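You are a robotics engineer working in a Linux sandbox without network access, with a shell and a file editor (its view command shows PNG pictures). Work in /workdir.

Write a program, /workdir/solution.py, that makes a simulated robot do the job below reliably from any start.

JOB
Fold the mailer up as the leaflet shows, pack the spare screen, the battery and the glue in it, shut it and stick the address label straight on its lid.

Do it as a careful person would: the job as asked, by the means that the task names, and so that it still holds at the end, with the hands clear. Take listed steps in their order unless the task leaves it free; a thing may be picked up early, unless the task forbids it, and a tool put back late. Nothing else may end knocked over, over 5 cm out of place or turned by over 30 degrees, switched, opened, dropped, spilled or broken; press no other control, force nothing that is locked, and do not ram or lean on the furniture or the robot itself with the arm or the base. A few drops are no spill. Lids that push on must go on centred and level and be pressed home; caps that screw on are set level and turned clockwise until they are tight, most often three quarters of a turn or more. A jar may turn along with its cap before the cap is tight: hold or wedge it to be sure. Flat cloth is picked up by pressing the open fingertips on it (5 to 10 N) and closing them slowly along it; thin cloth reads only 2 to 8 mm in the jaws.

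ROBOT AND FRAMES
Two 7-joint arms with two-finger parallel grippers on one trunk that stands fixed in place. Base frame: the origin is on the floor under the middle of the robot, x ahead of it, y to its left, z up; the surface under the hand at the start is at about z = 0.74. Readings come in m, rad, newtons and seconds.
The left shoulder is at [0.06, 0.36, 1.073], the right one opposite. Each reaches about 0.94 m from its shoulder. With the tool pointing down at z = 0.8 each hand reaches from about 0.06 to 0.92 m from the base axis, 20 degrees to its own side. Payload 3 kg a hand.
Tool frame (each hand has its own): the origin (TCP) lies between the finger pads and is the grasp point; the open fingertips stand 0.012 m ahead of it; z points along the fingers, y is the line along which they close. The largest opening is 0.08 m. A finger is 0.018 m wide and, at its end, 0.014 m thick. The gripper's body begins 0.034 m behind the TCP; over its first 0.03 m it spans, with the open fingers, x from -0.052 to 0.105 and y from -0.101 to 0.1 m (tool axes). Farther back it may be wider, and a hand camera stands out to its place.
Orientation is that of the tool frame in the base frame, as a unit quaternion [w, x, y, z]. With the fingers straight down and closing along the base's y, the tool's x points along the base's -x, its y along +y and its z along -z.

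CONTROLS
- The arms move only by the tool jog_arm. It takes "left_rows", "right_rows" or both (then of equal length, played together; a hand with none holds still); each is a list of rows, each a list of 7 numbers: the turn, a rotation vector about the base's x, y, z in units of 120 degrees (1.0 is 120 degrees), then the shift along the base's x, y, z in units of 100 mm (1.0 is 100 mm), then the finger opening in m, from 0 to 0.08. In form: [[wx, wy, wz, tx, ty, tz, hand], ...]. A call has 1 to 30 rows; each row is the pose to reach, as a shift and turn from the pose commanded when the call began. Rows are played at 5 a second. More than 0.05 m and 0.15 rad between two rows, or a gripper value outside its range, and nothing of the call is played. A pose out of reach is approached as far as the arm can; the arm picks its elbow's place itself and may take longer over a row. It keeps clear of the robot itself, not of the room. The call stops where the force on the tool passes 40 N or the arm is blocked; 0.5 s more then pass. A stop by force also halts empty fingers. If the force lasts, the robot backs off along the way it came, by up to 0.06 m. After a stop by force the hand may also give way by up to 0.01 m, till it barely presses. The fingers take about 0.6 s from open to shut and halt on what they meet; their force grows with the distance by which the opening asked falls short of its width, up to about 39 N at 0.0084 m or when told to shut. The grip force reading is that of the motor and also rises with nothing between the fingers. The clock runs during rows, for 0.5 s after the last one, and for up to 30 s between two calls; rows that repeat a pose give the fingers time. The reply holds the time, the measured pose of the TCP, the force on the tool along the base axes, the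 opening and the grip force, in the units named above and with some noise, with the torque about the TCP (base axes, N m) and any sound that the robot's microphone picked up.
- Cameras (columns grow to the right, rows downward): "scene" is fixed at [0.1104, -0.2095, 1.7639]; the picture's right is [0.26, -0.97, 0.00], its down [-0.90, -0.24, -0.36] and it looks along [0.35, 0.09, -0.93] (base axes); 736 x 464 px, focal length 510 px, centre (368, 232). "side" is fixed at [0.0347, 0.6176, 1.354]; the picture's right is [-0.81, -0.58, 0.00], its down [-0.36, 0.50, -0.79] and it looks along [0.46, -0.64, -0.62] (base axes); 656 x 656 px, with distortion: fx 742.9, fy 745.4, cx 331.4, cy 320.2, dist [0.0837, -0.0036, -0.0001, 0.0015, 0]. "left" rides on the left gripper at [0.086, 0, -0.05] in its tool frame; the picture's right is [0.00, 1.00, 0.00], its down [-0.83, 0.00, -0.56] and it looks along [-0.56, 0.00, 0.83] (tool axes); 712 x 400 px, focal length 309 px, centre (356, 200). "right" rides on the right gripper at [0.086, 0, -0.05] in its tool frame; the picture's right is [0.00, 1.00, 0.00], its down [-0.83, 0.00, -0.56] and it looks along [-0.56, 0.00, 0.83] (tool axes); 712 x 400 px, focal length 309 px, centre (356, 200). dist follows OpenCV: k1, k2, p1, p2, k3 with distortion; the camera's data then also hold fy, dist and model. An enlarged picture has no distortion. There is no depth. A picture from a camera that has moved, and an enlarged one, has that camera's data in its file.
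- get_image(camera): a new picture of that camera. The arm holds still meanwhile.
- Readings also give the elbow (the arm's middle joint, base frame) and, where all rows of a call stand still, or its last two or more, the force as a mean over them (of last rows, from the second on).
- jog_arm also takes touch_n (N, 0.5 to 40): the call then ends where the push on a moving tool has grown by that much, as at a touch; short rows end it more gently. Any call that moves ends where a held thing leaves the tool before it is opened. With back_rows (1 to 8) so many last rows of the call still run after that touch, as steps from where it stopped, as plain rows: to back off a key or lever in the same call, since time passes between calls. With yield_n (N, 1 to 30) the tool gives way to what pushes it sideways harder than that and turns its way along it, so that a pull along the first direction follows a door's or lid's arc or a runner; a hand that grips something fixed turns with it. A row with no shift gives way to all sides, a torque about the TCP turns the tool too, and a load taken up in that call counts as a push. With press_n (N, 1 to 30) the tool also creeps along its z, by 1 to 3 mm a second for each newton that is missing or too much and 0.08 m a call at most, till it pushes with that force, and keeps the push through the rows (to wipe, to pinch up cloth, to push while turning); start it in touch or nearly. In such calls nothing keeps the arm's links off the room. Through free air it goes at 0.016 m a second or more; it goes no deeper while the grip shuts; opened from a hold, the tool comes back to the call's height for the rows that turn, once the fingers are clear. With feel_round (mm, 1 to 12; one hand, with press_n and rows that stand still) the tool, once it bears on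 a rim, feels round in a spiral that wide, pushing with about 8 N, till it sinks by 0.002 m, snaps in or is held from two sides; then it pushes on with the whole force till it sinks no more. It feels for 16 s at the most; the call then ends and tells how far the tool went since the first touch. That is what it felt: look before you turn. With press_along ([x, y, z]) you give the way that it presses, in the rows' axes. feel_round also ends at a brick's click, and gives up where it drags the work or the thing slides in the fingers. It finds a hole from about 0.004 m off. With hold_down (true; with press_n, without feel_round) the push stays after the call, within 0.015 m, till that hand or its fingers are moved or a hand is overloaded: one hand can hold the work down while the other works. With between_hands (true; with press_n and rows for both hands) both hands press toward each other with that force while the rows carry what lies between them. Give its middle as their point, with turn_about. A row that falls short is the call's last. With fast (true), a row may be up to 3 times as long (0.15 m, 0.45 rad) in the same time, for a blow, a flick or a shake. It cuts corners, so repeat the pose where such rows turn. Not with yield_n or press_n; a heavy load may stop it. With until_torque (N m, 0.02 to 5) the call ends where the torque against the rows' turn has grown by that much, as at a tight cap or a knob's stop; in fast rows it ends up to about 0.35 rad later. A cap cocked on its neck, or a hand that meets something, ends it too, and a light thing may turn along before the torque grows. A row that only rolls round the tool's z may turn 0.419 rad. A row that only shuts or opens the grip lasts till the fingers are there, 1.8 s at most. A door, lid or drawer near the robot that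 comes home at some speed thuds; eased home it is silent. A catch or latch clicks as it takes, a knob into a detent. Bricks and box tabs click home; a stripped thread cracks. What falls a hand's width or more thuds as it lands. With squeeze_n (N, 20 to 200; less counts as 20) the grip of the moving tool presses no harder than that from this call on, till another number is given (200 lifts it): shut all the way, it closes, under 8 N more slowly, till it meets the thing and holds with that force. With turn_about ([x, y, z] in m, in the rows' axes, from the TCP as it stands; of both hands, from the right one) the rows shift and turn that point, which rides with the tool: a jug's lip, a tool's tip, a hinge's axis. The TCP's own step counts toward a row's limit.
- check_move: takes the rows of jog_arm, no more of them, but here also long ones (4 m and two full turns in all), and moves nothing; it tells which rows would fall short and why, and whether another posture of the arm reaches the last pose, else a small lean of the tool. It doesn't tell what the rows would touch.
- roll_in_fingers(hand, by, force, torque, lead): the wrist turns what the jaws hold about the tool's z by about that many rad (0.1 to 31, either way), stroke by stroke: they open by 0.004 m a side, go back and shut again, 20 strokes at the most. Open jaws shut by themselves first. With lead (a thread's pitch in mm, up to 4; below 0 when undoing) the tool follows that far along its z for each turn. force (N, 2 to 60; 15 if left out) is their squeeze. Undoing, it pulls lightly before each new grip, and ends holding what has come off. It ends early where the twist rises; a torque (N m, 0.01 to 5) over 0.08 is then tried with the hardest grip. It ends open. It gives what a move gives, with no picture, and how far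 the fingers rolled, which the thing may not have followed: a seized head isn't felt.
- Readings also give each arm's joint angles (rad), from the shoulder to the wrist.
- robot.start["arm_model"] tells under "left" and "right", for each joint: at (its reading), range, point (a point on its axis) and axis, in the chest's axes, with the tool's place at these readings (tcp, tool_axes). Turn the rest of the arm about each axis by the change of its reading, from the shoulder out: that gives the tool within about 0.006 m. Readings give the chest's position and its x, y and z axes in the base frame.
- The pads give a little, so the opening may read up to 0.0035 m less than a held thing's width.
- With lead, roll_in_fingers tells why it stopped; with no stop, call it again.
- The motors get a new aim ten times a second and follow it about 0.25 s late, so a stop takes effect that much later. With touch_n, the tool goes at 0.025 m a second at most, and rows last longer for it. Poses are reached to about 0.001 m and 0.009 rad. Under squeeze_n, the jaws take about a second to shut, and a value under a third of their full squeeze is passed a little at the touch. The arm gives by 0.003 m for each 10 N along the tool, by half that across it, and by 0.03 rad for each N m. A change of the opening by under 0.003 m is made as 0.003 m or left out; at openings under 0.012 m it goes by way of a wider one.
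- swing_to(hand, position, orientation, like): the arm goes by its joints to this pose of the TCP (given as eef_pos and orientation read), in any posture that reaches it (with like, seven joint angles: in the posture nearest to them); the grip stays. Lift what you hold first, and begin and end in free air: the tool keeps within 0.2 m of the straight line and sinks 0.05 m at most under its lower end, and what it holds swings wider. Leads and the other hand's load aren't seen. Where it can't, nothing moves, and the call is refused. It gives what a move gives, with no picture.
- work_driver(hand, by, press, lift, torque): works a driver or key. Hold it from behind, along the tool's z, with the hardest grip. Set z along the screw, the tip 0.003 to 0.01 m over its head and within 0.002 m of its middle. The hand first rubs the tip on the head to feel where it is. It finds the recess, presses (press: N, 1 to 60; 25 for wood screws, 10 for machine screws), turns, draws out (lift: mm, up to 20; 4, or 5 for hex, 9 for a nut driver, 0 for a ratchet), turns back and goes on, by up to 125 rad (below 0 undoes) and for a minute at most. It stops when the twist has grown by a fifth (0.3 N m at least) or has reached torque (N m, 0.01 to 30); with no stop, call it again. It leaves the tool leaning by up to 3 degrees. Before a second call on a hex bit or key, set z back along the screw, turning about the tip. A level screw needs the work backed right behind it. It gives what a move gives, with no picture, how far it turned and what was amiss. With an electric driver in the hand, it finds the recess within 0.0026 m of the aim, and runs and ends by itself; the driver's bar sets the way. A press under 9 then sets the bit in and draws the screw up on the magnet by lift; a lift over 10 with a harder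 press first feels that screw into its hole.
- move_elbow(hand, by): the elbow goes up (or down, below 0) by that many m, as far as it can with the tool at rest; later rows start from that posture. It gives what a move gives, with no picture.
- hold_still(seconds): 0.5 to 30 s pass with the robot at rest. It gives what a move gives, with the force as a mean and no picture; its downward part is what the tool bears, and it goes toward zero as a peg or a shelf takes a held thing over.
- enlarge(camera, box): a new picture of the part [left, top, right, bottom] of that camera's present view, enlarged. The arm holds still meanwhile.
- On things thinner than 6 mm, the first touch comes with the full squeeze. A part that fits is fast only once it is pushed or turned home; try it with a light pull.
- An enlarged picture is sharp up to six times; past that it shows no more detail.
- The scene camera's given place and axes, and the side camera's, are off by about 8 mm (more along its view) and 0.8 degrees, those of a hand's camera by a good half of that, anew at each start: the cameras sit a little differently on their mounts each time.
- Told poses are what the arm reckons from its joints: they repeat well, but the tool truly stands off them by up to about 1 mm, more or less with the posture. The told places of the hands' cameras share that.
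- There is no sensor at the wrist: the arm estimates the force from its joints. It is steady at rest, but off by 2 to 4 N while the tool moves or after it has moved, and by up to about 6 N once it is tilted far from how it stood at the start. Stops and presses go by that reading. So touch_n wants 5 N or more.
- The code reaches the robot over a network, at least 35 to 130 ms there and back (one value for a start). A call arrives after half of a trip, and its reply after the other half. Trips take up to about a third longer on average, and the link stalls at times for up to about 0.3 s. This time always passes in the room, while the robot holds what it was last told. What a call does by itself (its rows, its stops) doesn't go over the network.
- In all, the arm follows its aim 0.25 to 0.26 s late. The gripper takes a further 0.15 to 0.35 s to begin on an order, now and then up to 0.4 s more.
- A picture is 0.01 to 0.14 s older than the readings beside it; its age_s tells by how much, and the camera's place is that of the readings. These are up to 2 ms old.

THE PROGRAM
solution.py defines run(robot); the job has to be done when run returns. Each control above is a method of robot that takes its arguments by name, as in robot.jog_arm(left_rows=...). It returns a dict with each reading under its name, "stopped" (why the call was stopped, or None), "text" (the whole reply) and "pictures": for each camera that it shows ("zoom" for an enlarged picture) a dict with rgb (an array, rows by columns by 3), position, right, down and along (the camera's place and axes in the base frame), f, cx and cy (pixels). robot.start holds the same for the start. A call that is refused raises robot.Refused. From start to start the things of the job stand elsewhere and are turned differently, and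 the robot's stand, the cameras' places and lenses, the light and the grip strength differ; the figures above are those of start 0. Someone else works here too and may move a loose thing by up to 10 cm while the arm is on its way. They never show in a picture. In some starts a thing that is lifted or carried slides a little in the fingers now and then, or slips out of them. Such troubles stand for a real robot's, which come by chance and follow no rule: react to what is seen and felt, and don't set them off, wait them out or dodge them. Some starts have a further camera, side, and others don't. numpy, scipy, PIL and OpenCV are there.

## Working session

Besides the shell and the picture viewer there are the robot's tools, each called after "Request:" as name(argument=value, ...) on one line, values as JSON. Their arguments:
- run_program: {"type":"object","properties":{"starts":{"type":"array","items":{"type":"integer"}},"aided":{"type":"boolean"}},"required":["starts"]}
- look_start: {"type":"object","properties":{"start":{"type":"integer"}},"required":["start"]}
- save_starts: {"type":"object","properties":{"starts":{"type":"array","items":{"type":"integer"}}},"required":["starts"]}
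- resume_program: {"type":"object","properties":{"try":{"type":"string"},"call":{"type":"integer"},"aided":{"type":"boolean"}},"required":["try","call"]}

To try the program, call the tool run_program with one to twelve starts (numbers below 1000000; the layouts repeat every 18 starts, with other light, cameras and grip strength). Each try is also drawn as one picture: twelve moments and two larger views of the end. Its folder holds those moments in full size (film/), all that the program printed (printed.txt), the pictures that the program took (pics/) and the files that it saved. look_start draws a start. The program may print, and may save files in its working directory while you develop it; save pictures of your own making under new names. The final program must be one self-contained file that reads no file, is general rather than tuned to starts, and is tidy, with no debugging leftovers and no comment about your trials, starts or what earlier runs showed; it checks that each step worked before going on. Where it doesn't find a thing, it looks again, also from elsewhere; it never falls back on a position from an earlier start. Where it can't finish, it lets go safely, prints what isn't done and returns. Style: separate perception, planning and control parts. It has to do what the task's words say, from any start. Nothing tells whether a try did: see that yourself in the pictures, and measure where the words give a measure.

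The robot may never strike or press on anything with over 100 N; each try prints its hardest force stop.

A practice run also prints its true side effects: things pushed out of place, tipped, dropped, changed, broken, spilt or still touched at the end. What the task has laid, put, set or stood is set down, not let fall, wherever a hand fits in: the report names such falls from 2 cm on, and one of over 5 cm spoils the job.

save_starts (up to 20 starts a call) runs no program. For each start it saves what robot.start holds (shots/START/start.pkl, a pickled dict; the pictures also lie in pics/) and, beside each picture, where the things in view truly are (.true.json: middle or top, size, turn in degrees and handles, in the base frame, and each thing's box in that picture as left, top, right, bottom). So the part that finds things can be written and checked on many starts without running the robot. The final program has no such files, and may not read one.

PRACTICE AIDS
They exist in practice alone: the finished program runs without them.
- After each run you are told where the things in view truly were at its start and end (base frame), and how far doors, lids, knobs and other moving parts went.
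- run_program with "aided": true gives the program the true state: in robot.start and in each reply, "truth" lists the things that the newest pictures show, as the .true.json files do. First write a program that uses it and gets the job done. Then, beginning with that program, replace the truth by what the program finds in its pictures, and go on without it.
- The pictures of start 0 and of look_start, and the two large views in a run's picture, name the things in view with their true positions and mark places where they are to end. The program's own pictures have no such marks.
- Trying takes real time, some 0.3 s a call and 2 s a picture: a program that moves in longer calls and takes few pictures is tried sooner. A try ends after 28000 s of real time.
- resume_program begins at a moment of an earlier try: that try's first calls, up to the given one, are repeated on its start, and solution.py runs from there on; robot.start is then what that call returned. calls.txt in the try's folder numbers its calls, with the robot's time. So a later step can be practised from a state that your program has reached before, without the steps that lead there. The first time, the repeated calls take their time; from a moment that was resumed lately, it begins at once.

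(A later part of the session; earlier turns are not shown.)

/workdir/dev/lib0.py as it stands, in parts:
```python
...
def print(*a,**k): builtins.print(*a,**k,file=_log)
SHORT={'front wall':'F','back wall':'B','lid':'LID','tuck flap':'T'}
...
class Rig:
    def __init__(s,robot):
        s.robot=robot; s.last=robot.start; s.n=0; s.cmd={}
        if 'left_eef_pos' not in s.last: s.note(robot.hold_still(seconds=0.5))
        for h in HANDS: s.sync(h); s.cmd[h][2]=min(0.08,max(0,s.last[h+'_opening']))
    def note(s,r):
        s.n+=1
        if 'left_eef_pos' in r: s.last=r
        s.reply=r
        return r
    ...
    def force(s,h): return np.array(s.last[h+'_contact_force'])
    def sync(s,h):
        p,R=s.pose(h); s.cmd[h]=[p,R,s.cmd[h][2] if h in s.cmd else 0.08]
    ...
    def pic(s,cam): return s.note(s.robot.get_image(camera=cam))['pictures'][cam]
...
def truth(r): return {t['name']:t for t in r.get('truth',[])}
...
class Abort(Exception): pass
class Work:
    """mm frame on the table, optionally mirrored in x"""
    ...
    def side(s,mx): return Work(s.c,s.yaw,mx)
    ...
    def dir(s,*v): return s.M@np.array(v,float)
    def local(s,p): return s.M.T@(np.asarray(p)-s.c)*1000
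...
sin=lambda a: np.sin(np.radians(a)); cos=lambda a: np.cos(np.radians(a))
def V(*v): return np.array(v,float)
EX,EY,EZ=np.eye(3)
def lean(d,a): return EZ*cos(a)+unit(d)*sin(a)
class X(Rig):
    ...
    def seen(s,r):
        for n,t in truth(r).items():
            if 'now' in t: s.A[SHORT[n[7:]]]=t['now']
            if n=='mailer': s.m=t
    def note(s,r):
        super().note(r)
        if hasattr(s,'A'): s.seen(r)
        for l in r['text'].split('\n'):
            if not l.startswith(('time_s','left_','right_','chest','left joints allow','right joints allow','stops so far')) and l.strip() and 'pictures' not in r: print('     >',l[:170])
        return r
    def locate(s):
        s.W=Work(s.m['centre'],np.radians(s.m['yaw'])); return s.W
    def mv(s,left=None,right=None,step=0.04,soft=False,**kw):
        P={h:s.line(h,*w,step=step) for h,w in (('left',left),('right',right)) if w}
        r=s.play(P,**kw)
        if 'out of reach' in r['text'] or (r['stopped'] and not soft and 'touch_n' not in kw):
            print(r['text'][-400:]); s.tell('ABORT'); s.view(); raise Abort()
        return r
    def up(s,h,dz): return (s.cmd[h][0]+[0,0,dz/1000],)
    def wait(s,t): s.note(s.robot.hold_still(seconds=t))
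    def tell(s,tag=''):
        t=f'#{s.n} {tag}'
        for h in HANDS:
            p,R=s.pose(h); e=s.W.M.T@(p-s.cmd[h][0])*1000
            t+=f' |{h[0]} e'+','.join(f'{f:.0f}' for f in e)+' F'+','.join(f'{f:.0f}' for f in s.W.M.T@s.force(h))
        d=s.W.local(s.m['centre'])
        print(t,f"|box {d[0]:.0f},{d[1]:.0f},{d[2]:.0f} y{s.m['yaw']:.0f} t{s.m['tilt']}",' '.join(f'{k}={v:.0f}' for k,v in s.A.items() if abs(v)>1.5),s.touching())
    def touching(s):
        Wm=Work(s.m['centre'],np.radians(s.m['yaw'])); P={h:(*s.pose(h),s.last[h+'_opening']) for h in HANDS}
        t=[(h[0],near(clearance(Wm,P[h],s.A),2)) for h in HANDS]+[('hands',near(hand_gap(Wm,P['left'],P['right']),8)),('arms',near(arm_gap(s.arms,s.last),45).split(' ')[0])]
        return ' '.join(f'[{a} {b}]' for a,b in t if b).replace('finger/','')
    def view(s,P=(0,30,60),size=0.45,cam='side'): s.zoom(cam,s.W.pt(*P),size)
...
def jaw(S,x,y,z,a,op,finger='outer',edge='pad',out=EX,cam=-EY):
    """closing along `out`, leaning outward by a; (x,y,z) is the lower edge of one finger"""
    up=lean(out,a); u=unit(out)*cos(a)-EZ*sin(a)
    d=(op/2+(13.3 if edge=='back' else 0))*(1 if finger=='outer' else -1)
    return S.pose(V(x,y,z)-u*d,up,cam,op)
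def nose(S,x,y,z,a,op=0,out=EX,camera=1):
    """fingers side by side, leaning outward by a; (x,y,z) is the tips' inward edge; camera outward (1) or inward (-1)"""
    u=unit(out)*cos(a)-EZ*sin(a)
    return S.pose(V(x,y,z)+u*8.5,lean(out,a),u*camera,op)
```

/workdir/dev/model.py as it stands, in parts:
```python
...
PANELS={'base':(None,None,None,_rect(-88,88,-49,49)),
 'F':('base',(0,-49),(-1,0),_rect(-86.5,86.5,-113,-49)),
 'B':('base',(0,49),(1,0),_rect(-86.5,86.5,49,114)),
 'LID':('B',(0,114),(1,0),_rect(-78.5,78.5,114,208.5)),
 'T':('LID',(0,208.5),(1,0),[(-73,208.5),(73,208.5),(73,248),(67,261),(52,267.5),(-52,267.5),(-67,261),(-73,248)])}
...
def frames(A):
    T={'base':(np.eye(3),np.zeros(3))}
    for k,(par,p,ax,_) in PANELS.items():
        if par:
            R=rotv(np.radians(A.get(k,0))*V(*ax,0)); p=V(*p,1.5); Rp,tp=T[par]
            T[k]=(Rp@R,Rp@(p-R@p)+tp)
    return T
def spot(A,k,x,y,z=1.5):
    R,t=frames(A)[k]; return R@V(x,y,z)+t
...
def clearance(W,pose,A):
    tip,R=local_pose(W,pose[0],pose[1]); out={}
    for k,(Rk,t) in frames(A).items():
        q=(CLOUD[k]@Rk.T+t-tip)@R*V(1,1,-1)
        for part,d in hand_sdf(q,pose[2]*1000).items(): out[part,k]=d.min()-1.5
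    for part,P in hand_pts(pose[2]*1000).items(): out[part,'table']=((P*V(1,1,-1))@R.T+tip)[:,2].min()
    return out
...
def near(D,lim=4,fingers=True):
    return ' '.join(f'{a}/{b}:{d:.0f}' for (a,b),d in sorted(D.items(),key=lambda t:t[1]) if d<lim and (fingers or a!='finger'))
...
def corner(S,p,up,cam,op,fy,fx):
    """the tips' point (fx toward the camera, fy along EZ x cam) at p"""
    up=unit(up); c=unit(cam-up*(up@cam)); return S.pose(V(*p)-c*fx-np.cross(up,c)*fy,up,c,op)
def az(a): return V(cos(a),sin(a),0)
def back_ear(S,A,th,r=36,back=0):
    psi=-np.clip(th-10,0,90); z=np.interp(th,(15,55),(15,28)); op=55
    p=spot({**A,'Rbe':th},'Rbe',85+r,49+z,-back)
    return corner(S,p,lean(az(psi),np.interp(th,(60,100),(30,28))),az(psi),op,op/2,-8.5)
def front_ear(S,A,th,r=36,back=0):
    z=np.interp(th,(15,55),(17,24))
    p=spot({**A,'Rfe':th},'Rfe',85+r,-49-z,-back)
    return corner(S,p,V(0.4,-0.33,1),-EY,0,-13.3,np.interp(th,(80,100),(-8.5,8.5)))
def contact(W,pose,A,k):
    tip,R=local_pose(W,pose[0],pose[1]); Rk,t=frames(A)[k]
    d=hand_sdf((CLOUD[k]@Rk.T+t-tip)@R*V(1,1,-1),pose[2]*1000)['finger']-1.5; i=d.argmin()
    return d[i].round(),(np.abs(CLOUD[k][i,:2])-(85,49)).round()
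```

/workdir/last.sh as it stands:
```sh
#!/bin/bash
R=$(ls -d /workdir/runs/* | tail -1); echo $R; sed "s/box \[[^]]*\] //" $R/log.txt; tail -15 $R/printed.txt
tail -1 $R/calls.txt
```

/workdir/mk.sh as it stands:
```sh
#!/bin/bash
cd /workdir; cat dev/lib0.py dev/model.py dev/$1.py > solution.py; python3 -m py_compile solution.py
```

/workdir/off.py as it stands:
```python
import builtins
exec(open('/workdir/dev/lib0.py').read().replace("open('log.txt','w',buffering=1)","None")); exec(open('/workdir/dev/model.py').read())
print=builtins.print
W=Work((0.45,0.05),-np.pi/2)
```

```bash
cd /workdir; python3 - <<'EOF'
s=open('dev/model.py').read()
a=s.index('def back_ear('); b=s.index('def contact(')
s=s[:a]+'''def back_ear(S,A,th,r=36,back=0):
    p=spot({**A,'Rbe':th},'Rbe',85+r,49+15,-back)
    return corner(S,p,lean(EX,30),EX,80,40,-8.5)
def back_ear2(S,x,y,z): return corner(S,(x,y,z),V(0.4,-0.55,1),az(-90),0,-13.3,0)
BACK2=((140,45,30),(125,35,30),(112,26,30),(100,21,31),(86,19,32),(73,21,33),(62,27,33))
def front_ear(S,A,th,r=36,back=0):
    z=np.interp(th,(15,55,120),(19,25,33))
    p=spot({**A,'Rfe':th},'Rfe',85+r,-49-z,-back)
    return corner(S,p,V(0.4,-0.33,1),-EY,0,-13.3,np.interp(th,(80,100),(-8.5,8.5)))
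def pushed(W,pose,A,k,lo=0):
    for th in range(int(lo),150,2):
        if contact(W,pose,{**A,k:th},k)[0]>=0: return th
'''+s[b:]
open('dev/model.py','w').write(s)
s=open('dev/lib0.py').read()
s=s.replace('''            if n=='mailer': s.m=t
''','''            if n=='mailer': s.m=t
        T={SHORT[n[7:]]:t for n,t in truth(r).items() if 'now' in t}
        for par,kids in (('F',('Lfe','Rfe')),('B',('Lbe','Rbe','LID','Lwing','Rwing','T'))):
            kids=[k for k in kids if k in T]
            if par not in T and kids and hasattr(s,'m') and s.m['tilt']<2:
                Wm=Work(s.m['centre'],np.radians(s.m['yaw'])); best=[]
                for a in np.arange(-5,145,1.0):
                    Fm=frames({**s.A,par:a}); e=0
                    for k in kids:
                        P=np.array(PANELS[k][3]); c=V(*(P.min(0)+P.max(0))/2,1.5); e+=np.sum((Fm[k][0]@c+Fm[k][1]-Wm.local(T[k]['centre']))**2)
                    best.append((e,a))
                s.A[par]=min(best)[1]
''')
open('dev/lib0.py','w').write(s)
EOF
cat > /tmp/a.py <<'EOF'
exec(open('/workdir/off.py').read())
S=W.side(1)
A=dict(F=84,B=82,T=15)
for k,f,ths in (('Rfe',front_ear,(-12,0,10,20,30,45,60,75,90,105,120,134)),('Rbe',back_ear,(-12,0,10,20,30,45,55,65,72))):
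  for th in ths:
    B={**A,k:max(th,0)}; pose=f(S,A,th)
    D=clearance(W,pose,B); D.pop(('finger',k)); print(k,th,contact(W,pose,B,k),near(D,9))
  A[k]=80
th=30
for q in BACK2:
    pose=back_ear2(S,*q); th=pushed(W,pose,A,'Rbe',th); B={**A,'Rbe':th}
    D=clearance(W,pose,B); D.pop(('finger',k)); print(q,th,contact(W,pose,B,k),near(D,11))
EOF
python3 /tmp/a.py
```

```text
Rfe -12 (np.float64(7.0), array([36., 20.])) finger/table:5
Rfe 0 (np.float64(-0.0), array([36., 20.])) finger/table:6 finger/Row:8
Rfe 10 (np.float64(-0.0), array([36., 20.])) finger/table:6 finger/Row:7
Rfe 20 (np.float64(-0.0), array([36., 20.])) finger/Row:6 finger/table:8
Rfe 30 (np.float64(0.0), array([36., 24.])) finger/Row:7
Rfe 45 (np.float64(-0.0), array([36., 24.])) 
Rfe 60 (np.float64(0.0), array([36., 28.])) 
Rfe 75 (np.float64(0.0), array([36., 28.])) slab/Rfe:9 slab/F:9
Rfe 90 (np.float64(-1.0), array([28., 28.])) 
Rfe 105 (np.float64(-0.0), array([31., 57.])) 
Rfe 120 (np.float64(-1.0), array([32., 56.])) 
Rfe 134 (np.float64(-2.0), array([32., 56.])) slab/Rfe:9
Rbe -12 (np.float64(5.0), array([45., 37.])) finger/Row:4 finger/table:6 cam/table:8
Rbe 0 (np.float64(-2.0), array([45., 29.])) finger/Row:4 finger/table:7 cam/table:9
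Rbe 10 (np.float64(-1.0), array([45., 31.])) finger/Row:5 finger/table:8
Rbe 20 (np.float64(-0.0), array([36., 16.])) finger/Row:6
Rbe 30 (np.float64(-0.0), array([36., 16.])) finger/Row:7
Rbe 45 (np.float64(-0.0), array([36., 16.])) finger/Row:8
Rbe 55 (np.float64(-0.0), array([36., 16.])) slab/Rwing:7 finger/Row:9
Rbe 65 (np.float64(-0.0), array([36., 16.])) slab/Rwing:2
Rbe 72 (np.float64(-0.0), array([36., 16.])) slab/Rwing:-2
(140, 45, 30) 30 (np.float64(14.0), array([45., 33.])) 
(125, 35, 30) 34 (np.float64(-0.0), array([45., 21.])) 
(112, 26, 30) 58 (np.float64(0.0), array([45., 25.])) 
(100, 21, 31) 74 (np.float64(-0.0), array([45., 27.])) finger/Rfe:10
(86, 19, 32) 92 (np.float64(-0.0), array([45., 27.])) finger/Rfe:5 slab/Rfe:7
(73, 21, 33) 116 (np.float64(0.0), array([28., 32.])) slab/Rfe:4 finger/Rfe:5 cam/F:11
(62, 27, 33) 140 (np.float64(-0.0), array([28., 32.])) slab/Rfe:3 cam/F:4 cam/Rfe:5 finger/Rfe:8 box/Rwing:10
```

```bash
cd /workdir; sed -i 's/^BACK2=.*/BACK2=((140,45,30),(125,35,30),(112,26,31),(100,21,33),(86,19,35),(73,21,37),(65,25,38))/' dev/model.py; cat > dev/z3.py <<'EOF'
def main(robot):
    g=X(robot,14); W=g.W; g.A.update(F=84,B=80,T=15)
    for side,mx,h,o in (('L',-1,'left','right'),('R',1,'right','left')):
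        if side=='R': W=g.locate()
        S=W.side(mx); O=W.side(-mx); A=dict(F=84,B=80)
        hold=lambda z: nose(O,178,0,z+17*sin(15),15,60,out=EX,camera=1)
        if side=='R':
            g.mv(right=[nose(S,178,0,20,15,60),nose(S,200,0,100,15,60)])
            g.mv(left=[hold(110),hold(8)]); g.mv(left=[hold(-4)],step=0.003)
        go=lambda *P,**k: g.mv(**{h:list(P)},**k)
        shift=lambda P,*d: (P[0]+S.dir(*d)/1000,P[1],P[2])
        if side=='L': go(g.up(h,40),shift(front_ear(S,A,-15),60,60,240))
        go(shift(front_ear(S,A,-15),30,0,90),front_ear(S,A,-15))
        for ths in ((0,15,30,45),(60,75,90),(105,120,132)):
            go(*[front_ear(S,A,t) for t in ths],step=0.012); g.tell(ths)
        g.wait(15)
        go(*[front_ear(S,A,t) for t in (120,100,80,60)],step=0.012); g.tell('released')
        P=back_ear(S,A,-12)
        go(shift(front_ear(S,A,60),40,0,40),shift(P,55,0,45),shift(P,30,0,3),P); g.tell('behind')
        for ths in ((0,10,20,30),(45,55,64)):
            go(*[back_ear(S,A,t) for t in ths],step=0.012); g.tell(ths)
        g.wait(12)
        go(*[back_ear(S,A,t) for t in (50,35,20)],shift(back_ear(S,A,20),40,0,20),step=0.02); g.tell('released')
        go(back_ear2(S,175,45,45),back_ear2(S,*BACK2[0]))
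        for qs in (BACK2[1:3],BACK2[3:5],BACK2[5:]):
            go(*[back_ear2(S,*q) for q in qs],step=0.012); g.tell(qs[-1])
        g.wait(15)
        go(*[back_ear2(S,*q) for q in BACK2[-2:1:-1]],back_ear2(S,150,20,60),back_ear2(S,190,10,120),step=0.02); g.tell('released')
    g.view((0,0,60),0.45)
EOF
./mk.sh z3
```

```text
(no output)
```

Request:
resume_program(try="056_start14", call=49, aided=true)

```text
start 14: the program ran to its end; ended at 210 s after 23 calls; force stops 1, the hardest at 40 N; side effects: order mailer left inner is still touched; picture: runs/059_start14/film.png
truly, at the start (base frame, m): mailer middle [0.449, 0.106, 0.741], turned -86.0 degrees; spare screen middle [0.583, 0.398, 0.748], turned -55.0 degrees; mailer inside top [0.453, 0.106, 0.743], turned -86.0 degrees; battery middle [0.48, 0.523, 0.748], turned -6.0 degrees; glue middle [0.7, 0.265, 0.749], turned -145.0 degrees; address label middle [0.588, -0.326, 0.815], turned -82.0 degrees; mailer left inner wall middle [0.435, 0.297, 0.741], turned to -0.0 degrees (shut 90.0, open 0.0); label feeder middle [0.628, -0.32, 0.777], turned -82.0 degrees; mailer right lid wing middle [0.616, 0.017, 0.741], turned to 0.0 degrees (shut 90.0, open 0.0); mailer left wall top middle [0.437, 0.262, 0.741], turned to -0.0 degrees (shut 90.0, open 0.0); mailer right back ear middle [0.536, 0.005, 0.741], turned to 0.0 degrees (shut 90.0, open 0.0); mailer left outer wall middle [0.44, 0.226, 0.741], turned to -0.0 degrees (shut 90.0, open 0.0); mailer right inner wall middle [0.463, -0.086, 0.741], turned to -0.0 degrees (shut 90.0, open 0.0); mailer left back ear middle [0.521, 0.217, 0.741], turned to 0.0 degrees (shut 90.0, open 0.0); mailer right wall top middle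 [0.46, -0.051, 0.741], turned to -0.0 degrees (shut 90.0, open 0.0); mailer right outer wall middle [0.457, -0.015, 0.741], turned to -0.0 degrees (shut 90.0, open 0.0)
truly, at the end (base frame, m): mailer middle [0.452, 0.075, 0.741], turned -86.0 degrees; spare screen middle [0.583, 0.398, 0.748], turned -55.0 degrees; mailer inside top [0.456, 0.075, 0.743], turned -86.0 degrees; battery middle [0.48, 0.523, 0.748], turned -6.0 degrees; glue middle [0.7, 0.265, 0.749], turned -145.0 degrees; address label middle [0.588, -0.326, 0.815], turned -82.0 degrees; mailer left inner wall middle [0.44, 0.266, 0.741], turned to 0.2 degrees (shut 90.0, open 0.0); mailer left wall top middle [0.442, 0.232, 0.742], turned to -0.2 degrees (shut 90.0, open 0.0); mailer right front ear middle [0.402, -0.035, 0.772], turned to -0.8 degrees (shut 90.0, open 0.0); mailer left outer wall middle [0.444, 0.196, 0.742], turned to 0.0 degrees (shut 90.0, open 0.0); mailer right outer wall middle [0.459, -0.046, 0.742], turned to 0.1 degrees (shut 90.0, open 0.0); mailer right wall top middle [0.462, -0.082, 0.742], turned to -0.4 degrees (shut 90.0, open 0.0); mailer right inner wall middle [0.464, -0.116, 0.742], turned to 0.3 degrees (shut 90.0, open 0.0); mailer left front ear middle [0.411, 0.162, 0.776], turned to 76.9 degrees (shut 90.0, open 0.0); mailer left back ear middle [0.485, 0.168, 0.777], turned to 72.9 degrees (shut 90.0, open 0.0); mailer right back ear middle [0.517, -0.027, 0.771], turned to -1.1 degrees (shut 90.0, open 0.0)
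truly, parts that move: mailer left inner wall turns from 90 (shut) to 0 (open) degrees: -0 at the start, -0 to 0.2 on the way, 0.2 at the end; mailer right lid wing turns from 90 (shut) to 0 (open) degrees: 0 at the start, 0 to 0.1 on the way, 0 at the end; mailer left wall top turns from 90 (shut) to 0 (open) degrees: -0 at the start, -0.3 to -0 on the way, -0.2 at the end; mailer right back ear turns from 90 (shut) to 0 (open) degrees: 0 at the start, -1.2 to 0 on the way, -1.1 at the end; mailer left outer wall turns from 90 (shut) to 0 (open) degrees: -0 at the start, -0 to -0 on the way, 0 at the end; mailer right inner wall turns from 90 (shut) to 0 (open) degrees: -0 at the start, -0 to 0.6 on the way, 0.3 at the end; mailer left back ear turns from 90 (shut) to 0 (open) degrees: 0 at the start, -1.2 to 123.1 on the way, 72.9 at the end; mailer right wall top turns from 90 (shut) to 0 (open) degrees: -0 at the start, -0.5 to 0.3 on the way, -0.4 at the end
```

```bash
cd /workdir; ./last.sh
```

```text
/workdir/runs/059_start14
#3 (0, 15, 30, 45) |l e-0,-0,-1 F-4,-2,1 |r e0,0,0 F-2,-6,20 |box 0,1,3 y-86 t1 T=15 F=83 B=80 Lfe=41 [l Lfe:-1] [r Riw:-2]
#4 (60, 75, 90) |l e0,-0,-0 F-2,-2,1 |r e0,0,0 F-1,-6,19 |box 0,2,8 y-86 t3 Row=3 T=15 F=83 B=80 Lfe=88 [l Lfe:-2] [r Riw:-5]
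#5 (105, 120, 132) |l e0,0,-0 F-3,1,2 |r e0,0,0 F-1,-5,19 |box 0,2,8 y-86 t4 Row=3 T=15 F=78 B=80 Lfe=131 [l Lfe:-1] [r Riw:-5]
#7 released |l e0,-0,0 F-1,-1,2 |r e0,1,0 F-0,-6,19 |box 0,1,2 y-86 t0 T=15 F=78 B=79 Lfe=77 [r Riw:0]
#8 behind |l e1,1,-1 F-1,-1,2 |r e0,1,0 F-2,-5,18 |box 0,1,2 y-86 t0 T=15 F=78 B=79 Lfe=77 [l Lbe:2] [r Riw:0]
#9 (0, 10, 20, 30) |l e0,0,-0 F-3,-1,2 |r e0,1,0 F-0,-4,18 |box 0,0,2 y-86 t0 T=15 F=78 B=82 Lfe=77 Lbe=29 [l Lbe:0] [r Riw:-0]
#10 (45, 55, 64) |l e0,-0,-0 F-4,-2,2 |r e0,1,0 F-1,-4,18 |box 0,0,2 y-86 t0 T=15 F=77 B=81 Lfe=77 Lbe=64 [l Lbe:-0 slab/Lwing:2] [r Riw:-0]
#12 released |l e0,0,-1 F-1,-2,1 |r e0,1,0 F-0,-4,18 |box 0,0,2 y-86 t0 T=15 F=78 B=78 Lfe=77 Lbe=36 [r Riw:0]
#14 (112, 26, 31) |l e-0,-0,1 F-3,-1,2 |r e0,1,0 F-1,-3,18 |box 0,1,2 y-86 t0 T=15 F=79 B=78 Lfe=77 Lbe=54 [l Lbe:-2] [r Riw:0]
#15 (86, 19, 35) |l e-0,0,0 F-4,1,1 |r e0,1,0 F-0,-3,18 |box 0,2,2 y-86 t0 T=15 F=79 B=75 Lfe=77 Lbe=91 [l Lbe:-1] [r Riw:0]
#16 (65, 25, 38) |l e-0,0,-0 F-3,-0,1 |r e0,1,0 F0,-3,19 |box 0,2,3 y-86 t1 T=15 F=77 B=72 Lfe=77 Lbe=123 [l Lbe:0] [r Riw:-1]
#18 released |l e-0,-0,-0 F-1,-1,1 |r e0,1,0 F1,-3,17 |box 0,2,2 y-86 t0 T=15 F=77 B=72 Lfe=77 Lbe=73 [r Riw:0]
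STOP 22 stopped in row 16 (right hand): the force on the tool passed its limit at 40 N (the readings are from after the stop); the commanded pose is now the measured one
, -0.1522, 1.312]
right joints allow a turn about the tool's z of: [4.189, -3.142]
chest position: [-0.0003, 0.0001, 1.073]
chest axes: [[1.0, 0.0, 0.0001], [0.0, 1.0, -0.0001], [-0.0001, 0.0001, 1.0]]
stops so far: 1, the hardest at 40 N
stopped in row 16 (right hand): the force on the tool passed its limit at 40 N (the readings are from after the stop); the commanded pose is now the measured one
#22 ABORT |l e-0,-0,7 F-1,-3,4 |r e0,0,0 F2,1,3 |box 0,0,1 y-86 t0 T=15 F=77 B=73 Lfe=77 Lbe=73 [l Liw:0] [r table:1]
72 209.9 s enlarge
```

```bash
cd /workdir; python3 - <<'EOF'
s=open('dev/lib0.py').read()
s=s.replace('''            print(r['text'][-400:]); s.tell('ABORT'); s.view(); raise Abort()
        return r''','''            s.tell('ABORT'); s.view(); raise Abort()
        for h in P:
            if np.linalg.norm(s.force(h))<4.5 and np.linalg.norm(s.pose(h)[0]-s.cmd[h][0])>0.0035: print('resync',h); s.sync(h)
        return r''')
s=s.replace("if not l.startswith(('time_s','left_','right_','chest','left joints allow','right joints allow','stops so far')) and l.strip() and 'pictures' not in r: print('     >',l[:170])","if not l.startswith(('time_s','left_','right_','chest','left joints allow','right joints allow','stops so far','stopped in')) and l.strip() and not r.get('pictures'): print('     >',l[:170])")
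open('dev/lib0.py','w').write(s)
s=open('dev/z3.py').read()
s=s.replace("(('L',-1,'left','right'),('R',1,'right','left'))","(('R',1,'right','left'),)").replace("g.A.update(F=84,B=80,T=15)","g.A.update(F=77,B=72,T=15)").replace("A=dict(F=84,B=80)","A=dict(F=80,B=76)")
s=s.replace("    g.view((0,0,60),0.45)","    g.mv(left=[hold(20),shift(hold(110),-30,0,0)]); g.view((0,0,60),0.45)")
open('dev/z5.py','w').write(s)
EOF
./mk.sh z5
```

```text
(no output)
```

Request:
resume_program(try="059_start14", call=67, aided=true)

```text
start 14: the program ran to its end; ended at 281 s after 22 calls; force stops 0; side effects: none; picture: runs/060_start14/film.png
truly, at the start (base frame, m): mailer middle [0.449, 0.106, 0.741], turned -86.0 degrees; spare screen middle [0.583, 0.398, 0.748], turned -55.0 degrees; mailer inside top [0.453, 0.106, 0.743], turned -86.0 degrees; battery middle [0.48, 0.523, 0.748], turned -6.0 degrees; glue middle [0.7, 0.265, 0.749], turned -145.0 degrees; address label middle [0.588, -0.326, 0.815], turned -82.0 degrees; mailer left inner wall middle [0.435, 0.297, 0.741], turned to -0.0 degrees (shut 90.0, open 0.0); label feeder middle [0.628, -0.32, 0.777], turned -82.0 degrees; mailer right lid wing middle [0.616, 0.017, 0.741], turned to 0.0 degrees (shut 90.0, open 0.0); mailer left wall top middle [0.437, 0.262, 0.741], turned to -0.0 degrees (shut 90.0, open 0.0); mailer right back ear middle [0.536, 0.005, 0.741], turned to 0.0 degrees (shut 90.0, open 0.0); mailer left outer wall middle [0.44, 0.226, 0.741], turned to -0.0 degrees (shut 90.0, open 0.0); mailer right inner wall middle [0.463, -0.086, 0.741], turned to -0.0 degrees (shut 90.0, open 0.0); mailer left back ear middle [0.521, 0.217, 0.741], turned to 0.0 degrees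 (shut 90.0, open 0.0); mailer right wall top middle [0.46, -0.051, 0.741], turned to -0.0 degrees (shut 90.0, open 0.0); mailer right outer wall middle [0.457, -0.015, 0.741], turned to -0.0 degrees (shut 90.0, open 0.0)
truly, at the end (base frame, m): mailer middle [0.453, 0.075, 0.742], turned -86.0 degrees; spare screen middle [0.583, 0.398, 0.748], turned -55.0 degrees; mailer inside top [0.457, 0.075, 0.743], turned -86.0 degrees; battery middle [0.48, 0.523, 0.748], turned -6.0 degrees; glue middle [0.7, 0.265, 0.749], turned -145.0 degrees; address label middle [0.588, -0.326, 0.815], turned -82.0 degrees; mailer right inner wall middle [0.467, -0.116, 0.742], turned to 0.3 degrees (shut 90.0, open 0.0); mailer left inner wall middle [0.44, 0.267, 0.742], turned to 0.4 degrees (shut 90.0, open 0.0); mailer right lid wing middle [0.54, -0.02, 0.849], turned to 0.0 degrees (shut 90.0, open 0.0); mailer right wall top middle [0.464, -0.081, 0.742], turned to -0.4 degrees (shut 90.0, open 0.0); mailer left wall top middle [0.443, 0.232, 0.742], turned to -0.5 degrees (shut 90.0, open 0.0); mailer left lid wing middle [0.526, 0.181, 0.849], turned to 0.1 degrees (shut 90.0, open 0.0); mailer right back ear middle [0.498, -0.013, 0.777], turned to 73.8 degrees (shut 90.0, open 0.0); mailer right outer wall middle [0.462, -0.046, 0.742], turned to 0.1 degrees (shut 90.0, open 0.0); mailer right front ear middle [0.424, -0.016, 0.776], turned to 78.4 degrees (shut 90.0, open 0.0); mailer left outer wall middle [0.445, 0.196, 0.742], turned to 0.0 degrees (shut 90.0, open 0.0)
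truly, parts that move: mailer left inner wall turns from 90 (shut) to 0 (open) degrees: -0 at the start, -0 to 0.6 on the way, 0.4 at the end; mailer right lid wing turns from 90 (shut) to 0 (open) degrees: 0 at the start, 0 to 0.1 on the way, 0 at the end; mailer left wall top turns from 90 (shut) to 0 (open) degrees: -0 at the start, -0.5 to 0.2 on the way, -0.5 at the end; mailer right back ear turns from 90 (shut) to 0 (open) degrees: 0 at the start, -1.2 to 124.5 on the way, 73.8 at the end; mailer left outer wall turns from 90 (shut) to 0 (open) degrees: -0 at the start, -0.9 to 5.2 on the way, 0 at the end; mailer right inner wall turns from 90 (shut) to 0 (open) degrees: -0 at the start, -0 to 0.6 on the way, 0.3 at the end; mailer left back ear turns from 90 (shut) to 0 (open) degrees: 0 at the start, -1.2 to 123.1 on the way, 72.8 at the end; mailer right wall top turns from 90 (shut) to 0 (open) degrees: -0 at the start, -0.5 to 0.3 on the way, -0.4 at the end
```

```bash
cd /workdir; ./last.sh
```

```text
/workdir/runs/060_start14
resync right
#5 (0, 15, 30, 45) |l e0,1,7 F-2,-5,23 |r e0,-1,0 F5,-2,0 |box 0,1,4 y-86 t2 Rfe=40 Lbe=73 Low=2 F=78 B=72 T=15 Lfe=77 [l Liw:-3] [r Rfe:-2]
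#6 (60, 75, 90) |l e0,1,7 F-2,-5,23 |r e-0,-1,1 F1,-2,0 |box 0,1,9 y-86 t4 Rfe=86 Lbe=73 Low=4 F=78 B=72 T=15 Lfe=77 [l Liw:-6] [r Rfe:-3]
#7 (105, 120, 132) |l e0,1,7 F-1,-4,23 |r e0,-0,1 F1,-1,1 |box 0,1,10 y-86 t5 Rfe=132 Lbe=73 Low=5 F=80 B=72 T=15 Lfe=77 [l Liw:-8] [r Rfe:-2]
#9 released |l e0,1,7 F-2,-4,23 |r e-1,-1,0 F1,-0,0 |box 0,1,2 y-86 t0 Rfe=78 Lbe=73 F=78 B=73 T=15 Lfe=77 [l Liw:-0]
#10 behind |l e0,1,7 F-1,-4,22 |r e0,-0,0 F1,-0,1 |box 0,1,2 y-86 t0 Rfe=78 Lbe=73 F=78 B=73 T=15 Lfe=77 [l Liw:-0] [r Rbe:0]
#11 (0, 10, 20, 30) |l e0,1,7 F-2,-3,21 |r e0,-0,1 F2,0,1 |box 0,0,2 y-86 t1 Rfe=78 Rbe=27 Lbe=73 F=78 B=83 T=15 Lfe=77 [l Liw:-1] [r Rbe:-0]
#12 (45, 55, 64) |l e0,1,7 F-2,-4,22 |r e-0,-0,1 F2,-1,-0 |box 0,0,3 y-86 t1 Rfe=78 Rbe=63 Lbe=73 F=77 B=81 T=15 Lfe=77 [l Liw:-2] [r Rbe:-0 slab/Rwing:1]
#14 released |l e0,1,7 F-2,-4,24 |r e0,-1,1 F-2,-1,1 |box 0,0,2 y-86 t0 Rfe=78 Rbe=35 Lbe=73 F=78 B=80 T=15 Lfe=77 [l Liw:-0]
#16 (112, 26, 31) |l e0,1,7 F-2,-3,21 |r e1,-1,2 F3,-1,4 |box 0,1,1 y-86 t0 Rfe=78 Rbe=54 Lbe=73 F=79 B=79 T=15 Lfe=77 [l Liw:0] [r Rbe:-1]
#17 (86, 19, 35) |l e-0,1,7 F-2,-3,22 |r e0,-1,1 F0,-0,1 |box 0,2,2 y-86 t0 Rfe=78 Rbe=91 Lbe=73 F=78 B=77 T=15 Lfe=77 [l Liw:-0] [r Rbe:-1]
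#18 (65, 25, 38) |l e-0,1,7 F-2,-3,22 |r e0,-1,0 F1,-0,-1 |box 0,2,3 y-86 t1 Rfe=78 Rbe=124 Lbe=73 F=75 B=74 T=15 Lfe=77 [l Liw:-2] [r Rbe:0]
#20 released |l e-0,1,7 F-3,-3,23 |r e0,-0,0 F-1,1,-1 |box 0,2,2 y-86 t0 Rfe=78 Rbe=74 Lbe=73 F=78 B=75 T=15 Lfe=77 [l Liw:-0]
89 280.6 s enlarge
```

```bash
cd /workdir; cat runs/036_start14/log.txt | cut -c1-150 | head -8; grep -l "two point" runs/*/log.txt; cat $(grep -l "two point" runs/*/log.txt | tail -1) | cut -c1-170; tail -2 runs/060_start14/calls.txt
```

```text
#2 preload |l e-7,-0,0 F-21,1,3 |r e8,0,-0 F21,1,5 |box 0,0,1 y-86 t0 
#3 (3, 7, 11) |l e-7,-0,0 F-21,-1,4 |r e8,0,-1 F21,-2,3 |box 1,-0,1 y-86 t0 Rtop=4 Riw=5 Liw=6 Ltop=4
#4 (16, 21) |l e-7,-0,2 F-22,-3,7 |r e8,0,1 F23,-2,6 |box 1,-0,2 y-86 t0 Rtop=8 Riw=12 Liw=13 Ltop=8
#5 (26, 31) |l e-6,-0,3 F-21,-3,11 |r e8,0,2 F19,-2,10 |box 1,-0,2 y-86 t0 Rtop=10 Riw=20 Liw=21 Ltop=10
#6 (36, 41) |l e-5,-0,5 F-16,-6,13 |r e6,0,4 F18,-2,13 |box 1,-0,2 y-86 t0 Rtop=4 Riw=39 Liw=39 Ltop=4
#7 (46, 51) |l e-4,-0,5 F-12,-4,14 |r e4,0,5 F15,-2,15 |box 1,-0,2 y-86 t0 Riw=53 Liw=52
#8 released |l e-0,-0,0 F-1,-0,1 |r e0,0,0 F-0,0,-0 |box 0,0,1 y-86 t0 Riw=23 Liw=22
#9 again |l e0,-0,0 F-1,-0,1 |r e0,0,0 F1,1,-1 |box 0,0,1 y-86 t0 Riw=23 Liw=22
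runs/037_start14/log.txt
#2 ready |l e1,-1,-0 F-1,-1,3 |r e-1,0,1 F1,-1,1 |box 0,0,2 y-87 t0 Liw=23 Riw=23 Low=8 Row=4
#3 (190, 40, 19, 0) |l e1,-0,1 F-3,-0,3 |r e1,-0,1 F2,2,2 |box -2,0,1 y-87 t0 Liw=48 Riw=45 Ltop=10 Rtop=9 Low=6 Row=4
#4 (150, 72, 19, 0) |l e-0,-0,-0 F-2,-1,4 |r e-0,-0,1 F3,-0,1 |box -2,0,1 y-87 t0 Liw=58 Riw=62 Ltop=13 Rtop=13 Low=26 Row=20
#5 (100, 95, 35, 25) |l e1,0,1 F-4,-2,3 |r e-1,1,1 F2,-0,3 |box -2,0,1 y-86 t0 Liw=55 Riw=64 Ltop=10 Rtop=12 Low=63 Row=55
#6 (55, 95, 45, 46) |l e1,-0,0 F-2,-2,3 |r e-1,0,1 F-0,-1,4 |box -2,0,1 y-86 t0 Liw=52 Riw=63 Ltop=9 Rtop=10 Low=93 Row=84
#8 two point |l e1,0,0 F-2,-2,4 |r e0,-0,1 F1,-2,2 |box -2,0,1 y-86 t0 Liw=59 Riw=71 Ltop=11 Rtop=12 Low=97 Row=88
#9 left back |l e0,0,-0 F-3,-1,1 |r e-0,0,1 F1,-2,2 |box -2,0,1 y-86 t0 Liw=38 Riw=71 Ltop=5 Rtop=12 Low=96 Row=88
#10 (91, 38, 32, 42) |l e0,-0,0 F-3,-1,2 |r e0,0,1 F1,0,2 |box -2,0,1 y-86 t0 Liw=38 Riw=103 Ltop=5 Rtop=12 Low=96 Row=91
   op 0.0418
#11 (90.5, 30, 20, 38) |l e0,0,0 F-2,-1,2 |r e-0,0,1 F0,-1,2 |box -2,0,1 y-86 t0 Liw=38 Riw=126 Ltop=4 Rtop=9 Low=96 Row=85
   op 0.038
#12 (90.5, 26, 10, 30) |l e0,-0,0 F-2,-2,2 |r e-0,1,1 F1,-1,-1 |box -7,0,1 y-86 t0 Liw=38 Riw=143 Ltop=4 Rtop=8 Low=98 Row=76
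   op 0.0312
#13 (90.5, 25, 0, 22) |l e0,-0,0 F-2,-2,2 |r e-0,-0,1 F2,-0,3 |box -8,0,1 y-87 t0 Liw=38 Riw=155 Ltop=4 Rtop=10 Low=99 Row=79
   op 0.0213
#14 (90.5, 25, 0, 14) |l e0,0,0 F-2,-2,2 |r e-0,-0,0 F2,-2,-0 |box -11,1,2 y-87 t0 Liw=38 Riw=154 Ltop=4 Rtop=23 Low=100 Row=75
   op 0.0125
#15 (90.5, 25, 0, 8) |l e0,-0,0 F-2,-2,2 |r e-0,0,0 F2,-0,1 |box -9,1,2 y-87 t0 Liw=38 Riw=154 Ltop=4 Rtop=26 Low=99 Row=76
   op 0.0099
#16 (90.5, 21, 0, 8) |l e0,-0,0 F-2,-1,2 |r e-0,0,4 F5,-4,12 |box -9,1,1 y-87 t0 Liw=38 Riw=154 Ltop=4 Rtop=26 Low=99 Row=76
   op 0.0099
#17 (90.5, 18, 0, 8) |l e0,-0,0 F-2,-1,2 |r e-0,0,7 F7,-7,20 |box -9,1,1 y-87 t0 Liw=38 Riw=154 Ltop=4 Rtop=26 Low=99 Row=76
   op 0.0099
#18 (90.5, 15, 0, 8) |l e0,-0,0 F-2,-2,2 |r e-1,0,10 F9,-9,27 |box -9,1,2 y-87 t0 Liw=38 Riw=154 Ltop=4 Rtop=26 Low=99 Row=76
   op 0.0099
#20 released |l e1,-0,0 F-2,-2,2 |r e-0,0,1 F0,-1,-0 |box -3,2,1 y-86 t0 Liw=36 Riw=91 Ltop=3 Rtop=11 Low=98 Row=46
88 280.5 s jog_arm
89 280.6 s enlarge
```

```bash
cd /workdir; cat > dev/z6.py <<'EOF'
def main(robot):
    g=X(robot,14); W=g.W; L,R=W.side(-1),W.side(1); Y=-8; g.A.update(F=78,B=75,T=15,Lfe=77,Rfe=78,Lbe=73,Rbe=74)
    def both(f,**k): g.mv(left=f(L),right=f(R),**k)
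    both(lambda S:[jaw(S,235,Y,120,2.5,22),jaw(S,231,Y,8,2.5,22)])
    both(lambda S:[jaw(S,229,Y,0.5,2.5,22),jaw(S,218,Y,0.5,2.5,22)],step=0.003); g.tell('preload')
    arc=lambda S,t,pre: jaw(S,156.5+(66.5-pre)*cos(t),Y,0.5+(66.5-pre)*sin(t),2.5,22)
    for ts in ((3,7,11,16,21),(26,31,36,41,46,51)):
        both(lambda S:[arc(S,t,5.5) for t in ts]); g.tell(ts)
    both(lambda S:[arc(S,45,0),arc(S,35,-3),arc(S,20,-7),jaw(S,245,Y,30,10,22)],step=0.02); g.tell('released')
    E=lambda S,x,z,a,op: jaw(S,x,Y,z,a,op,'inner','back')
    both(lambda S:[E(S,245,50,19,0),E(S,225,12,19,0)]); g.tell('ready')
    for pts in (((205,20,19,0),(190,40,19,0)),((170,58,19,0),(150,72,19,0)),((125,85,25,10),(100,95,35,25)),((75,97,42,40),(55,95,45,46))):
        both(lambda S:[E(S,*q) for q in pts],step=0.012); g.tell(pts[-1])
    P=lambda S,x,z,a,op: jaw(S,x,Y,z,a,op)
    both(lambda S:[P(S,91,48,42,46)],step=0.012); g.tell('two point')
    g.mv(left=[P(L,93,50,55,50)],step=0.012); g.tell('left back')
    for q in ((91,38,32,42),(90.5,30,20,38),(90.5,28,10,30),(90.5,28,0,22),(90.5,28,0,14),(90.5,28,0,9),(90.5,24,0,9),(90.5,21,0,9),(90.5,18,0,9),(90.5,15,0,9)):
        g.mv(right=[P(R,*q)],step=0.008); g.tell(q); print('   op',g.last['right_opening'],g.last['right_gripper_force'])
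    g.pic('right')
    g.mv(right=[P(R,100,25,0,30),P(R,100,120,0,30)]); g.tell('released'); g.pic('right'); g.view()
EOF
./mk.sh z6
```

```text
(no output)
```

Request:
resume_program(try="060_start14", call=88, aided=true)

```text
start 14: the program ran to its end; ended at 315 s after 26 calls; force stops 0; side effects: order mailer left front ear is still touched; picture: runs/061_start14/film.png
truly, at the start (base frame, m): mailer middle [0.449, 0.106, 0.741], turned -86.0 degrees; spare screen middle [0.583, 0.398, 0.748], turned -55.0 degrees; mailer inside top [0.453, 0.106, 0.743], turned -86.0 degrees; battery middle [0.48, 0.523, 0.748], turned -6.0 degrees; glue middle [0.7, 0.265, 0.749], turned -145.0 degrees; address label middle [0.588, -0.326, 0.815], turned -82.0 degrees; mailer left inner wall middle [0.435, 0.297, 0.741], turned to -0.0 degrees (shut 90.0, open 0.0); label feeder middle [0.628, -0.32, 0.777], turned -82.0 degrees; mailer right lid wing middle [0.616, 0.017, 0.741], turned to 0.0 degrees (shut 90.0, open 0.0); mailer left wall top middle [0.437, 0.262, 0.741], turned to -0.0 degrees (shut 90.0, open 0.0); mailer right back ear middle [0.536, 0.005, 0.741], turned to 0.0 degrees (shut 90.0, open 0.0); mailer left outer wall middle [0.44, 0.226, 0.741], turned to -0.0 degrees (shut 90.0, open 0.0); mailer right inner wall middle [0.463, -0.086, 0.741], turned to -0.0 degrees (shut 90.0, open 0.0); mailer left back ear middle [0.521, 0.217, 0.741], turned to 0.0 degrees (shut 90.0, open 0.0); mailer right wall top middle [0.46, -0.051, 0.741], turned to -0.0 degrees (shut 90.0, open 0.0); mailer right outer wall middle [0.457, -0.015, 0.741], turned to -0.0 degrees (shut 90.0, open 0.0)
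truly, at the end (base frame, m): mailer middle [0.454, 0.076, 0.741], turned -86.0 degrees; spare screen middle [0.583, 0.398, 0.748], turned -55.0 degrees; mailer inside top [0.458, 0.076, 0.743], turned -86.0 degrees; battery middle [0.48, 0.523, 0.748], turned -6.0 degrees; glue middle [0.7, 0.265, 0.749], turned -145.0 degrees; address label middle [0.588, -0.326, 0.815], turned -82.0 degrees; mailer left front ear middle [0.413, 0.162, 0.776], turned to 80.5 degrees (shut 90.0, open 0.0); mailer left back ear middle [0.486, 0.169, 0.777], turned to 72.7 degrees (shut 90.0, open 0.0); mailer left outer wall middle [0.446, 0.197, 0.741], turned to -0.0 degrees (shut 90.0, open 0.0); mailer right lid wing middle [0.54, -0.02, 0.849], turned to 0.0 degrees (shut 90.0, open 0.0); mailer left lid wing middle [0.528, 0.181, 0.849], turned to 0.1 degrees (shut 90.0, open 0.0); mailer right front ear middle [0.424, -0.015, 0.776], turned to 78.5 degrees (shut 90.0, open 0.0); mailer left wall top middle [0.444, 0.232, 0.742], turned to 1.1 degrees (shut 90.0, open 0.0); mailer right back ear middle [0.497, -0.013, 0.777], turned to 73.7 degrees (shut 90.0, open 0.0); mailer front wall middle [0.398, 0.072, 0.773], turned to 76.9 degrees (shut 90.0, open 0.0); mailer back wall middle [0.512, 0.079, 0.773], turned to 73.4 degrees (shut 90.0, open 0.0)
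truly, parts that move: mailer left inner wall turns from 90 (shut) to 0 (open) degrees: -0 at the start, -0 to 1.2 on the way, 1.2 at the end; mailer right lid wing turns from 90 (shut) to 0 (open) degrees: 0 at the start, 0 to 0 on the way, 0 at the end; mailer left wall top turns from 90 (shut) to 0 (open) degrees: -0 at the start, -0.5 to 1.2 on the way, 1.1 at the end; mailer right back ear turns from 90 (shut) to 0 (open) degrees: 0 at the start, -1.1 to 124.5 on the way, 73.7 at the end; mailer left outer wall turns from 90 (shut) to 0 (open) degrees: -0 at the start, -0.9 to 5.2 on the way, -0 at the end; mailer right inner wall turns from 90 (shut) to 0 (open) degrees: -0 at the start, -0 to 1.1 on the way, 1.1 at the end; mailer left back ear turns from 90 (shut) to 0 (open) degrees: 0 at the start, 0 to 72.9 on the way, 72.7 at the end; mailer right wall top turns from 90 (shut) to 0 (open) degrees: -0 at the start, -0.4 to 1 on the way, 1 at the end
```

```bash
cd /workdir; ./last.sh
```

```text
/workdir/runs/061_start14
#2 preload |l e-7,-2,2 F-15,-1,6 |r e6,1,2 F17,-1,5 |box 0,1,2 y-86 t0 Rbe=74 Rfe=78 F=78 B=75 T=15 Lfe=77 Lbe=73 [l Liw:-1 table:2] [r Riw:-1 table:2]
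#3 (3, 7, 11, 16, 21) |l e-2,-1,0 F-1,-1,2 |r e0,0,1 F1,-0,0 |box 2,1,2 y-86 t0 Rbe=74 Rfe=78 F=79 B=74 T=15 Lfe=77 Lbe=73 
#4 (26, 31, 36, 41, 46, 51) |l e-2,-1,0 F-1,-1,0 |r e0,0,1 F-1,-1,-1 |box 2,1,2 y-86 t0 Rbe=74 Rfe=78 F=79 B=74 T=15 Lfe=77 Lbe=73 
#5 released |l e-2,-1,1 F1,-2,1 |r e0,-0,1 F1,-2,-0 |box 2,1,2 y-86 t0 Rbe=74 Rfe=78 F=79 B=74 T=15 Lfe=77 Lbe=73 
#6 ready |l e-1,-2,0 F-1,-1,1 |r e0,-1,-0 F1,-2,2 |box 2,1,2 y-86 t0 Rbe=74 Rfe=78 F=79 B=74 T=15 Lfe=77 Lbe=73 
#7 (190, 40, 19, 0) |l e-2,-1,-0 F1,-3,-0 |r e-0,0,0 F1,0,0 |box 2,1,2 y-86 t0 Rbe=74 Rfe=78 F=79 B=74 T=15 Lfe=77 Lbe=73 
#8 (150, 72, 19, 0) |l e-2,-1,0 F-1,-2,0 |r e0,-0,1 F2,0,-1 |box 2,1,2 y-86 t0 Rbe=74 Rfe=78 F=79 B=74 T=15 Lfe=77 Lbe=73 
#9 (100, 95, 35, 25) |l e-2,-1,0 F-1,-2,1 |r e0,1,1 F-1,-0,2 |box 2,1,2 y-86 t0 Rbe=74 Rfe=78 F=79 B=74 T=15 Lfe=77 Lbe=73 
#10 (55, 95, 45, 46) |l e-1,-1,-0 F-2,-3,2 |r e0,0,1 F-1,-1,-1 |box 2,1,1 y-86 t0 Rbe=74 Rfe=79 F=79 B=74 T=15 Lfe=77 Lbe=73 [r Rfe:0]
#11 two point |l e-1,-1,1 F-2,-2,2 |r e0,0,1 F0,-0,1 |box 1,1,1 y-86 t0 Rbe=74 Rfe=86 F=77 B=74 T=15 Lfe=81 Lbe=73 [l Lfe:-0] [r Rfe:-0]
#12 left back |l e-1,-1,0 F-2,-1,2 |r e0,0,1 F2,-0,0 |box 1,1,1 y-86 t0 Rbe=74 Rfe=85 F=77 B=74 T=15 Lfe=79 Lbe=73 [l Lfe:0] [r Rfe:-0]
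#13 (91, 38, 32, 42) |l e-1,-1,0 F-2,-2,2 |r e0,1,1 F0,0,2 |box 0,1,1 y-86 t0 Rbe=74 Rfe=84 F=77 B=74 T=15 Lfe=79 Lbe=73 [l Lfe:-0] [r Rfe:0]
   op 0.0422 0.0
#14 (90.5, 30, 20, 38) |l e-2,-1,0 F-2,-2,2 |r e-0,0,0 F1,-2,-0 |box 0,1,1 y-86 t0 Rbe=74 Rfe=84 F=77 B=74 T=15 Lfe=80 Lbe=73 [l Lfe:0] [r Rfe:-0]
   op 0.0384 0.0
#15 (90.5, 28, 10, 30) |l e-2,-1,0 F-2,-2,2 |r e0,0,1 F1,0,-0 |box -1,1,1 y-86 t0 Rbe=74 Rfe=84 F=77 B=74 T=15 Lfe=80 Lbe=73 [l Lfe:-1] [r Rfe:0]
   op 0.03 0.4
#16 (90.5, 28, 0, 22) |l e-2,-1,0 F-2,-1,1 |r e-0,0,0 F1,-2,0 |box -1,1,1 y-86 t0 Rbe=74 Rfe=83 F=77 B=74 T=15 Lfe=80 Lbe=73 [l Lfe:-0] [r Rfe:-0]
   op 0.022 0.1
#17 (90.5, 28, 0, 14) |l e-2,-1,0 F-2,-1,1 |r e-0,-0,0 F2,-2,0 |box -1,1,1 y-86 t0 Rbe=74 Rfe=83 F=77 B=74 T=15 Lfe=81 Lbe=73 [l Lfe:-0] [r Rfe:-1]
   op 0.0141 0.9
#18 (90.5, 28, 0, 9) |l e-1,-1,0 F-2,-1,1 |r e-0,-0,0 F1,-1,1 |box -1,1,1 y-86 t0 Rbe=74 Rfe=84 F=77 B=74 T=15 Lfe=81 Lbe=73 [l Lfe:0] [r Rfe:-1]
   op 0.0084 0.5
#19 (90.5, 24, 0, 9) |l e-1,-1,0 F-2,-1,1 |r e0,1,1 F1,0,1 |box -1,1,1 y-86 t0 Rbe=74 Rfe=83 F=77 B=74 T=15 Lfe=81 Lbe=73 [l Lfe:0] [r Rfe:-1]
   op 0.0084 0.6
#20 (90.5, 21, 0, 9) |l e-1,-1,0 F-2,-1,2 |r e-0,0,0 F-0,0,2 |box -1,1,1 y-86 t0 Rbe=74 Rfe=84 F=77 B=74 T=15 Lfe=81 Lbe=73 [l Lfe:0] [r Rfe:-1]
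   op 0.0084 0.2
#21 (90.5, 18, 0, 9) |l e-1,-1,0 F-2,-1,1 |r e-0,0,0 F0,1,1 |box -1,1,1 y-86 t0 Rbe=74 Rfe=84 F=77 B=74 T=15 Lfe=81 Lbe=73 [l Lfe:0] [r Rfe:-0 slab/Rfe:2 box/Rbe:2]
   op 0.0084 0.2
#22 (90.5, 15, 0, 9) |l e-1,-1,0 F-2,-1,1 |r e-0,0,1 F-0,-0,1 |box -1,1,1 y-86 t0 Rbe=74 Rfe=84 F=77 B=74 T=15 Lfe=81 Lbe=73 [l Lfe:0] [r box/Rbe:-1 slab/Rfe:-1 Rfe:-0]
   op 0.0084 0.1
#24 released |l e-2,-1,0 F-2,-1,2 |r e0,0,1 F-0,-0,-1 |box -1,1,1 y-86 t0 Rbe=74 Rfe=78 F=77 B=73 T=15 Lfe=80 Lbe=73 [l Lfe:-0]
114 315.4 s enlarge
```

```bash
cd /workdir; python3 - <<'EOF'
s=open('dev/lib0.py').read()
s=s.replace("        if 'left_eef_pos' not in s.last: s.note(robot.hold_still(seconds=0.5))\n","        s.note(robot.hold_still(seconds=0.7))\n")
s=s.replace('''' '.join(f'{k}={v:.0f}' for k,v in s.A.items() if abs(v)>1.5),s.touching())''','''' '.join(f'{k}={v:.0f}' for k,v in s.changed().items()),s.touching())
    def changed(s):
        if not hasattr(s,'told'): s.told={}
        c={k:v for k,v in s.A.items() if abs(v-s.told.get(k,0))>1.5}; s.told.update(c); return c
    def need(s,**k):
        if any(s.A.get(n,0)<v for n,v in k.items()): print('FAILED',k); s.view(); raise Abort()''')
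s=s.replace('''            t+=f' |{h[0]} e'+''','''            if np.linalg.norm(e)>1.5 or np.linalg.norm(s.force(h))>4: t+=f' |{h[0]} e'+''')
open('dev/lib0.py','w').write(s)
s=open('dev/z6.py').read()
s=s.replace("jaw(S,229,Y,0.5,2.5,22),jaw(S,218,Y,0.5,2.5,22)","jaw(S,228,Y,0.3,2.5,22),jaw(S,224,Y,0,2.5,22),jaw(S,217.5,Y,-2,2.5,22)").replace("Y,0.5+(66.5-pre)*sin(t),2.5,22)","Y,-2+(66.5-pre)*sin(t),2.5,22)").replace("arc(S,t,5.5)","arc(S,t,6)")
s=s.replace("g.tell('released')\n    E=","g.tell('released'); g.need(Liw=15,Riw=15)\n    E=")
s=s.replace("; print('   op',g.last['right_opening'],g.last['right_gripper_force'])","").replace("g.tell(q)","g.tell((q,g.last['right_opening'],g.last['right_gripper_force']))")
open('dev/z6.py','w').write(s)
EOF
./mk.sh z6
```

```text
(no output)
```

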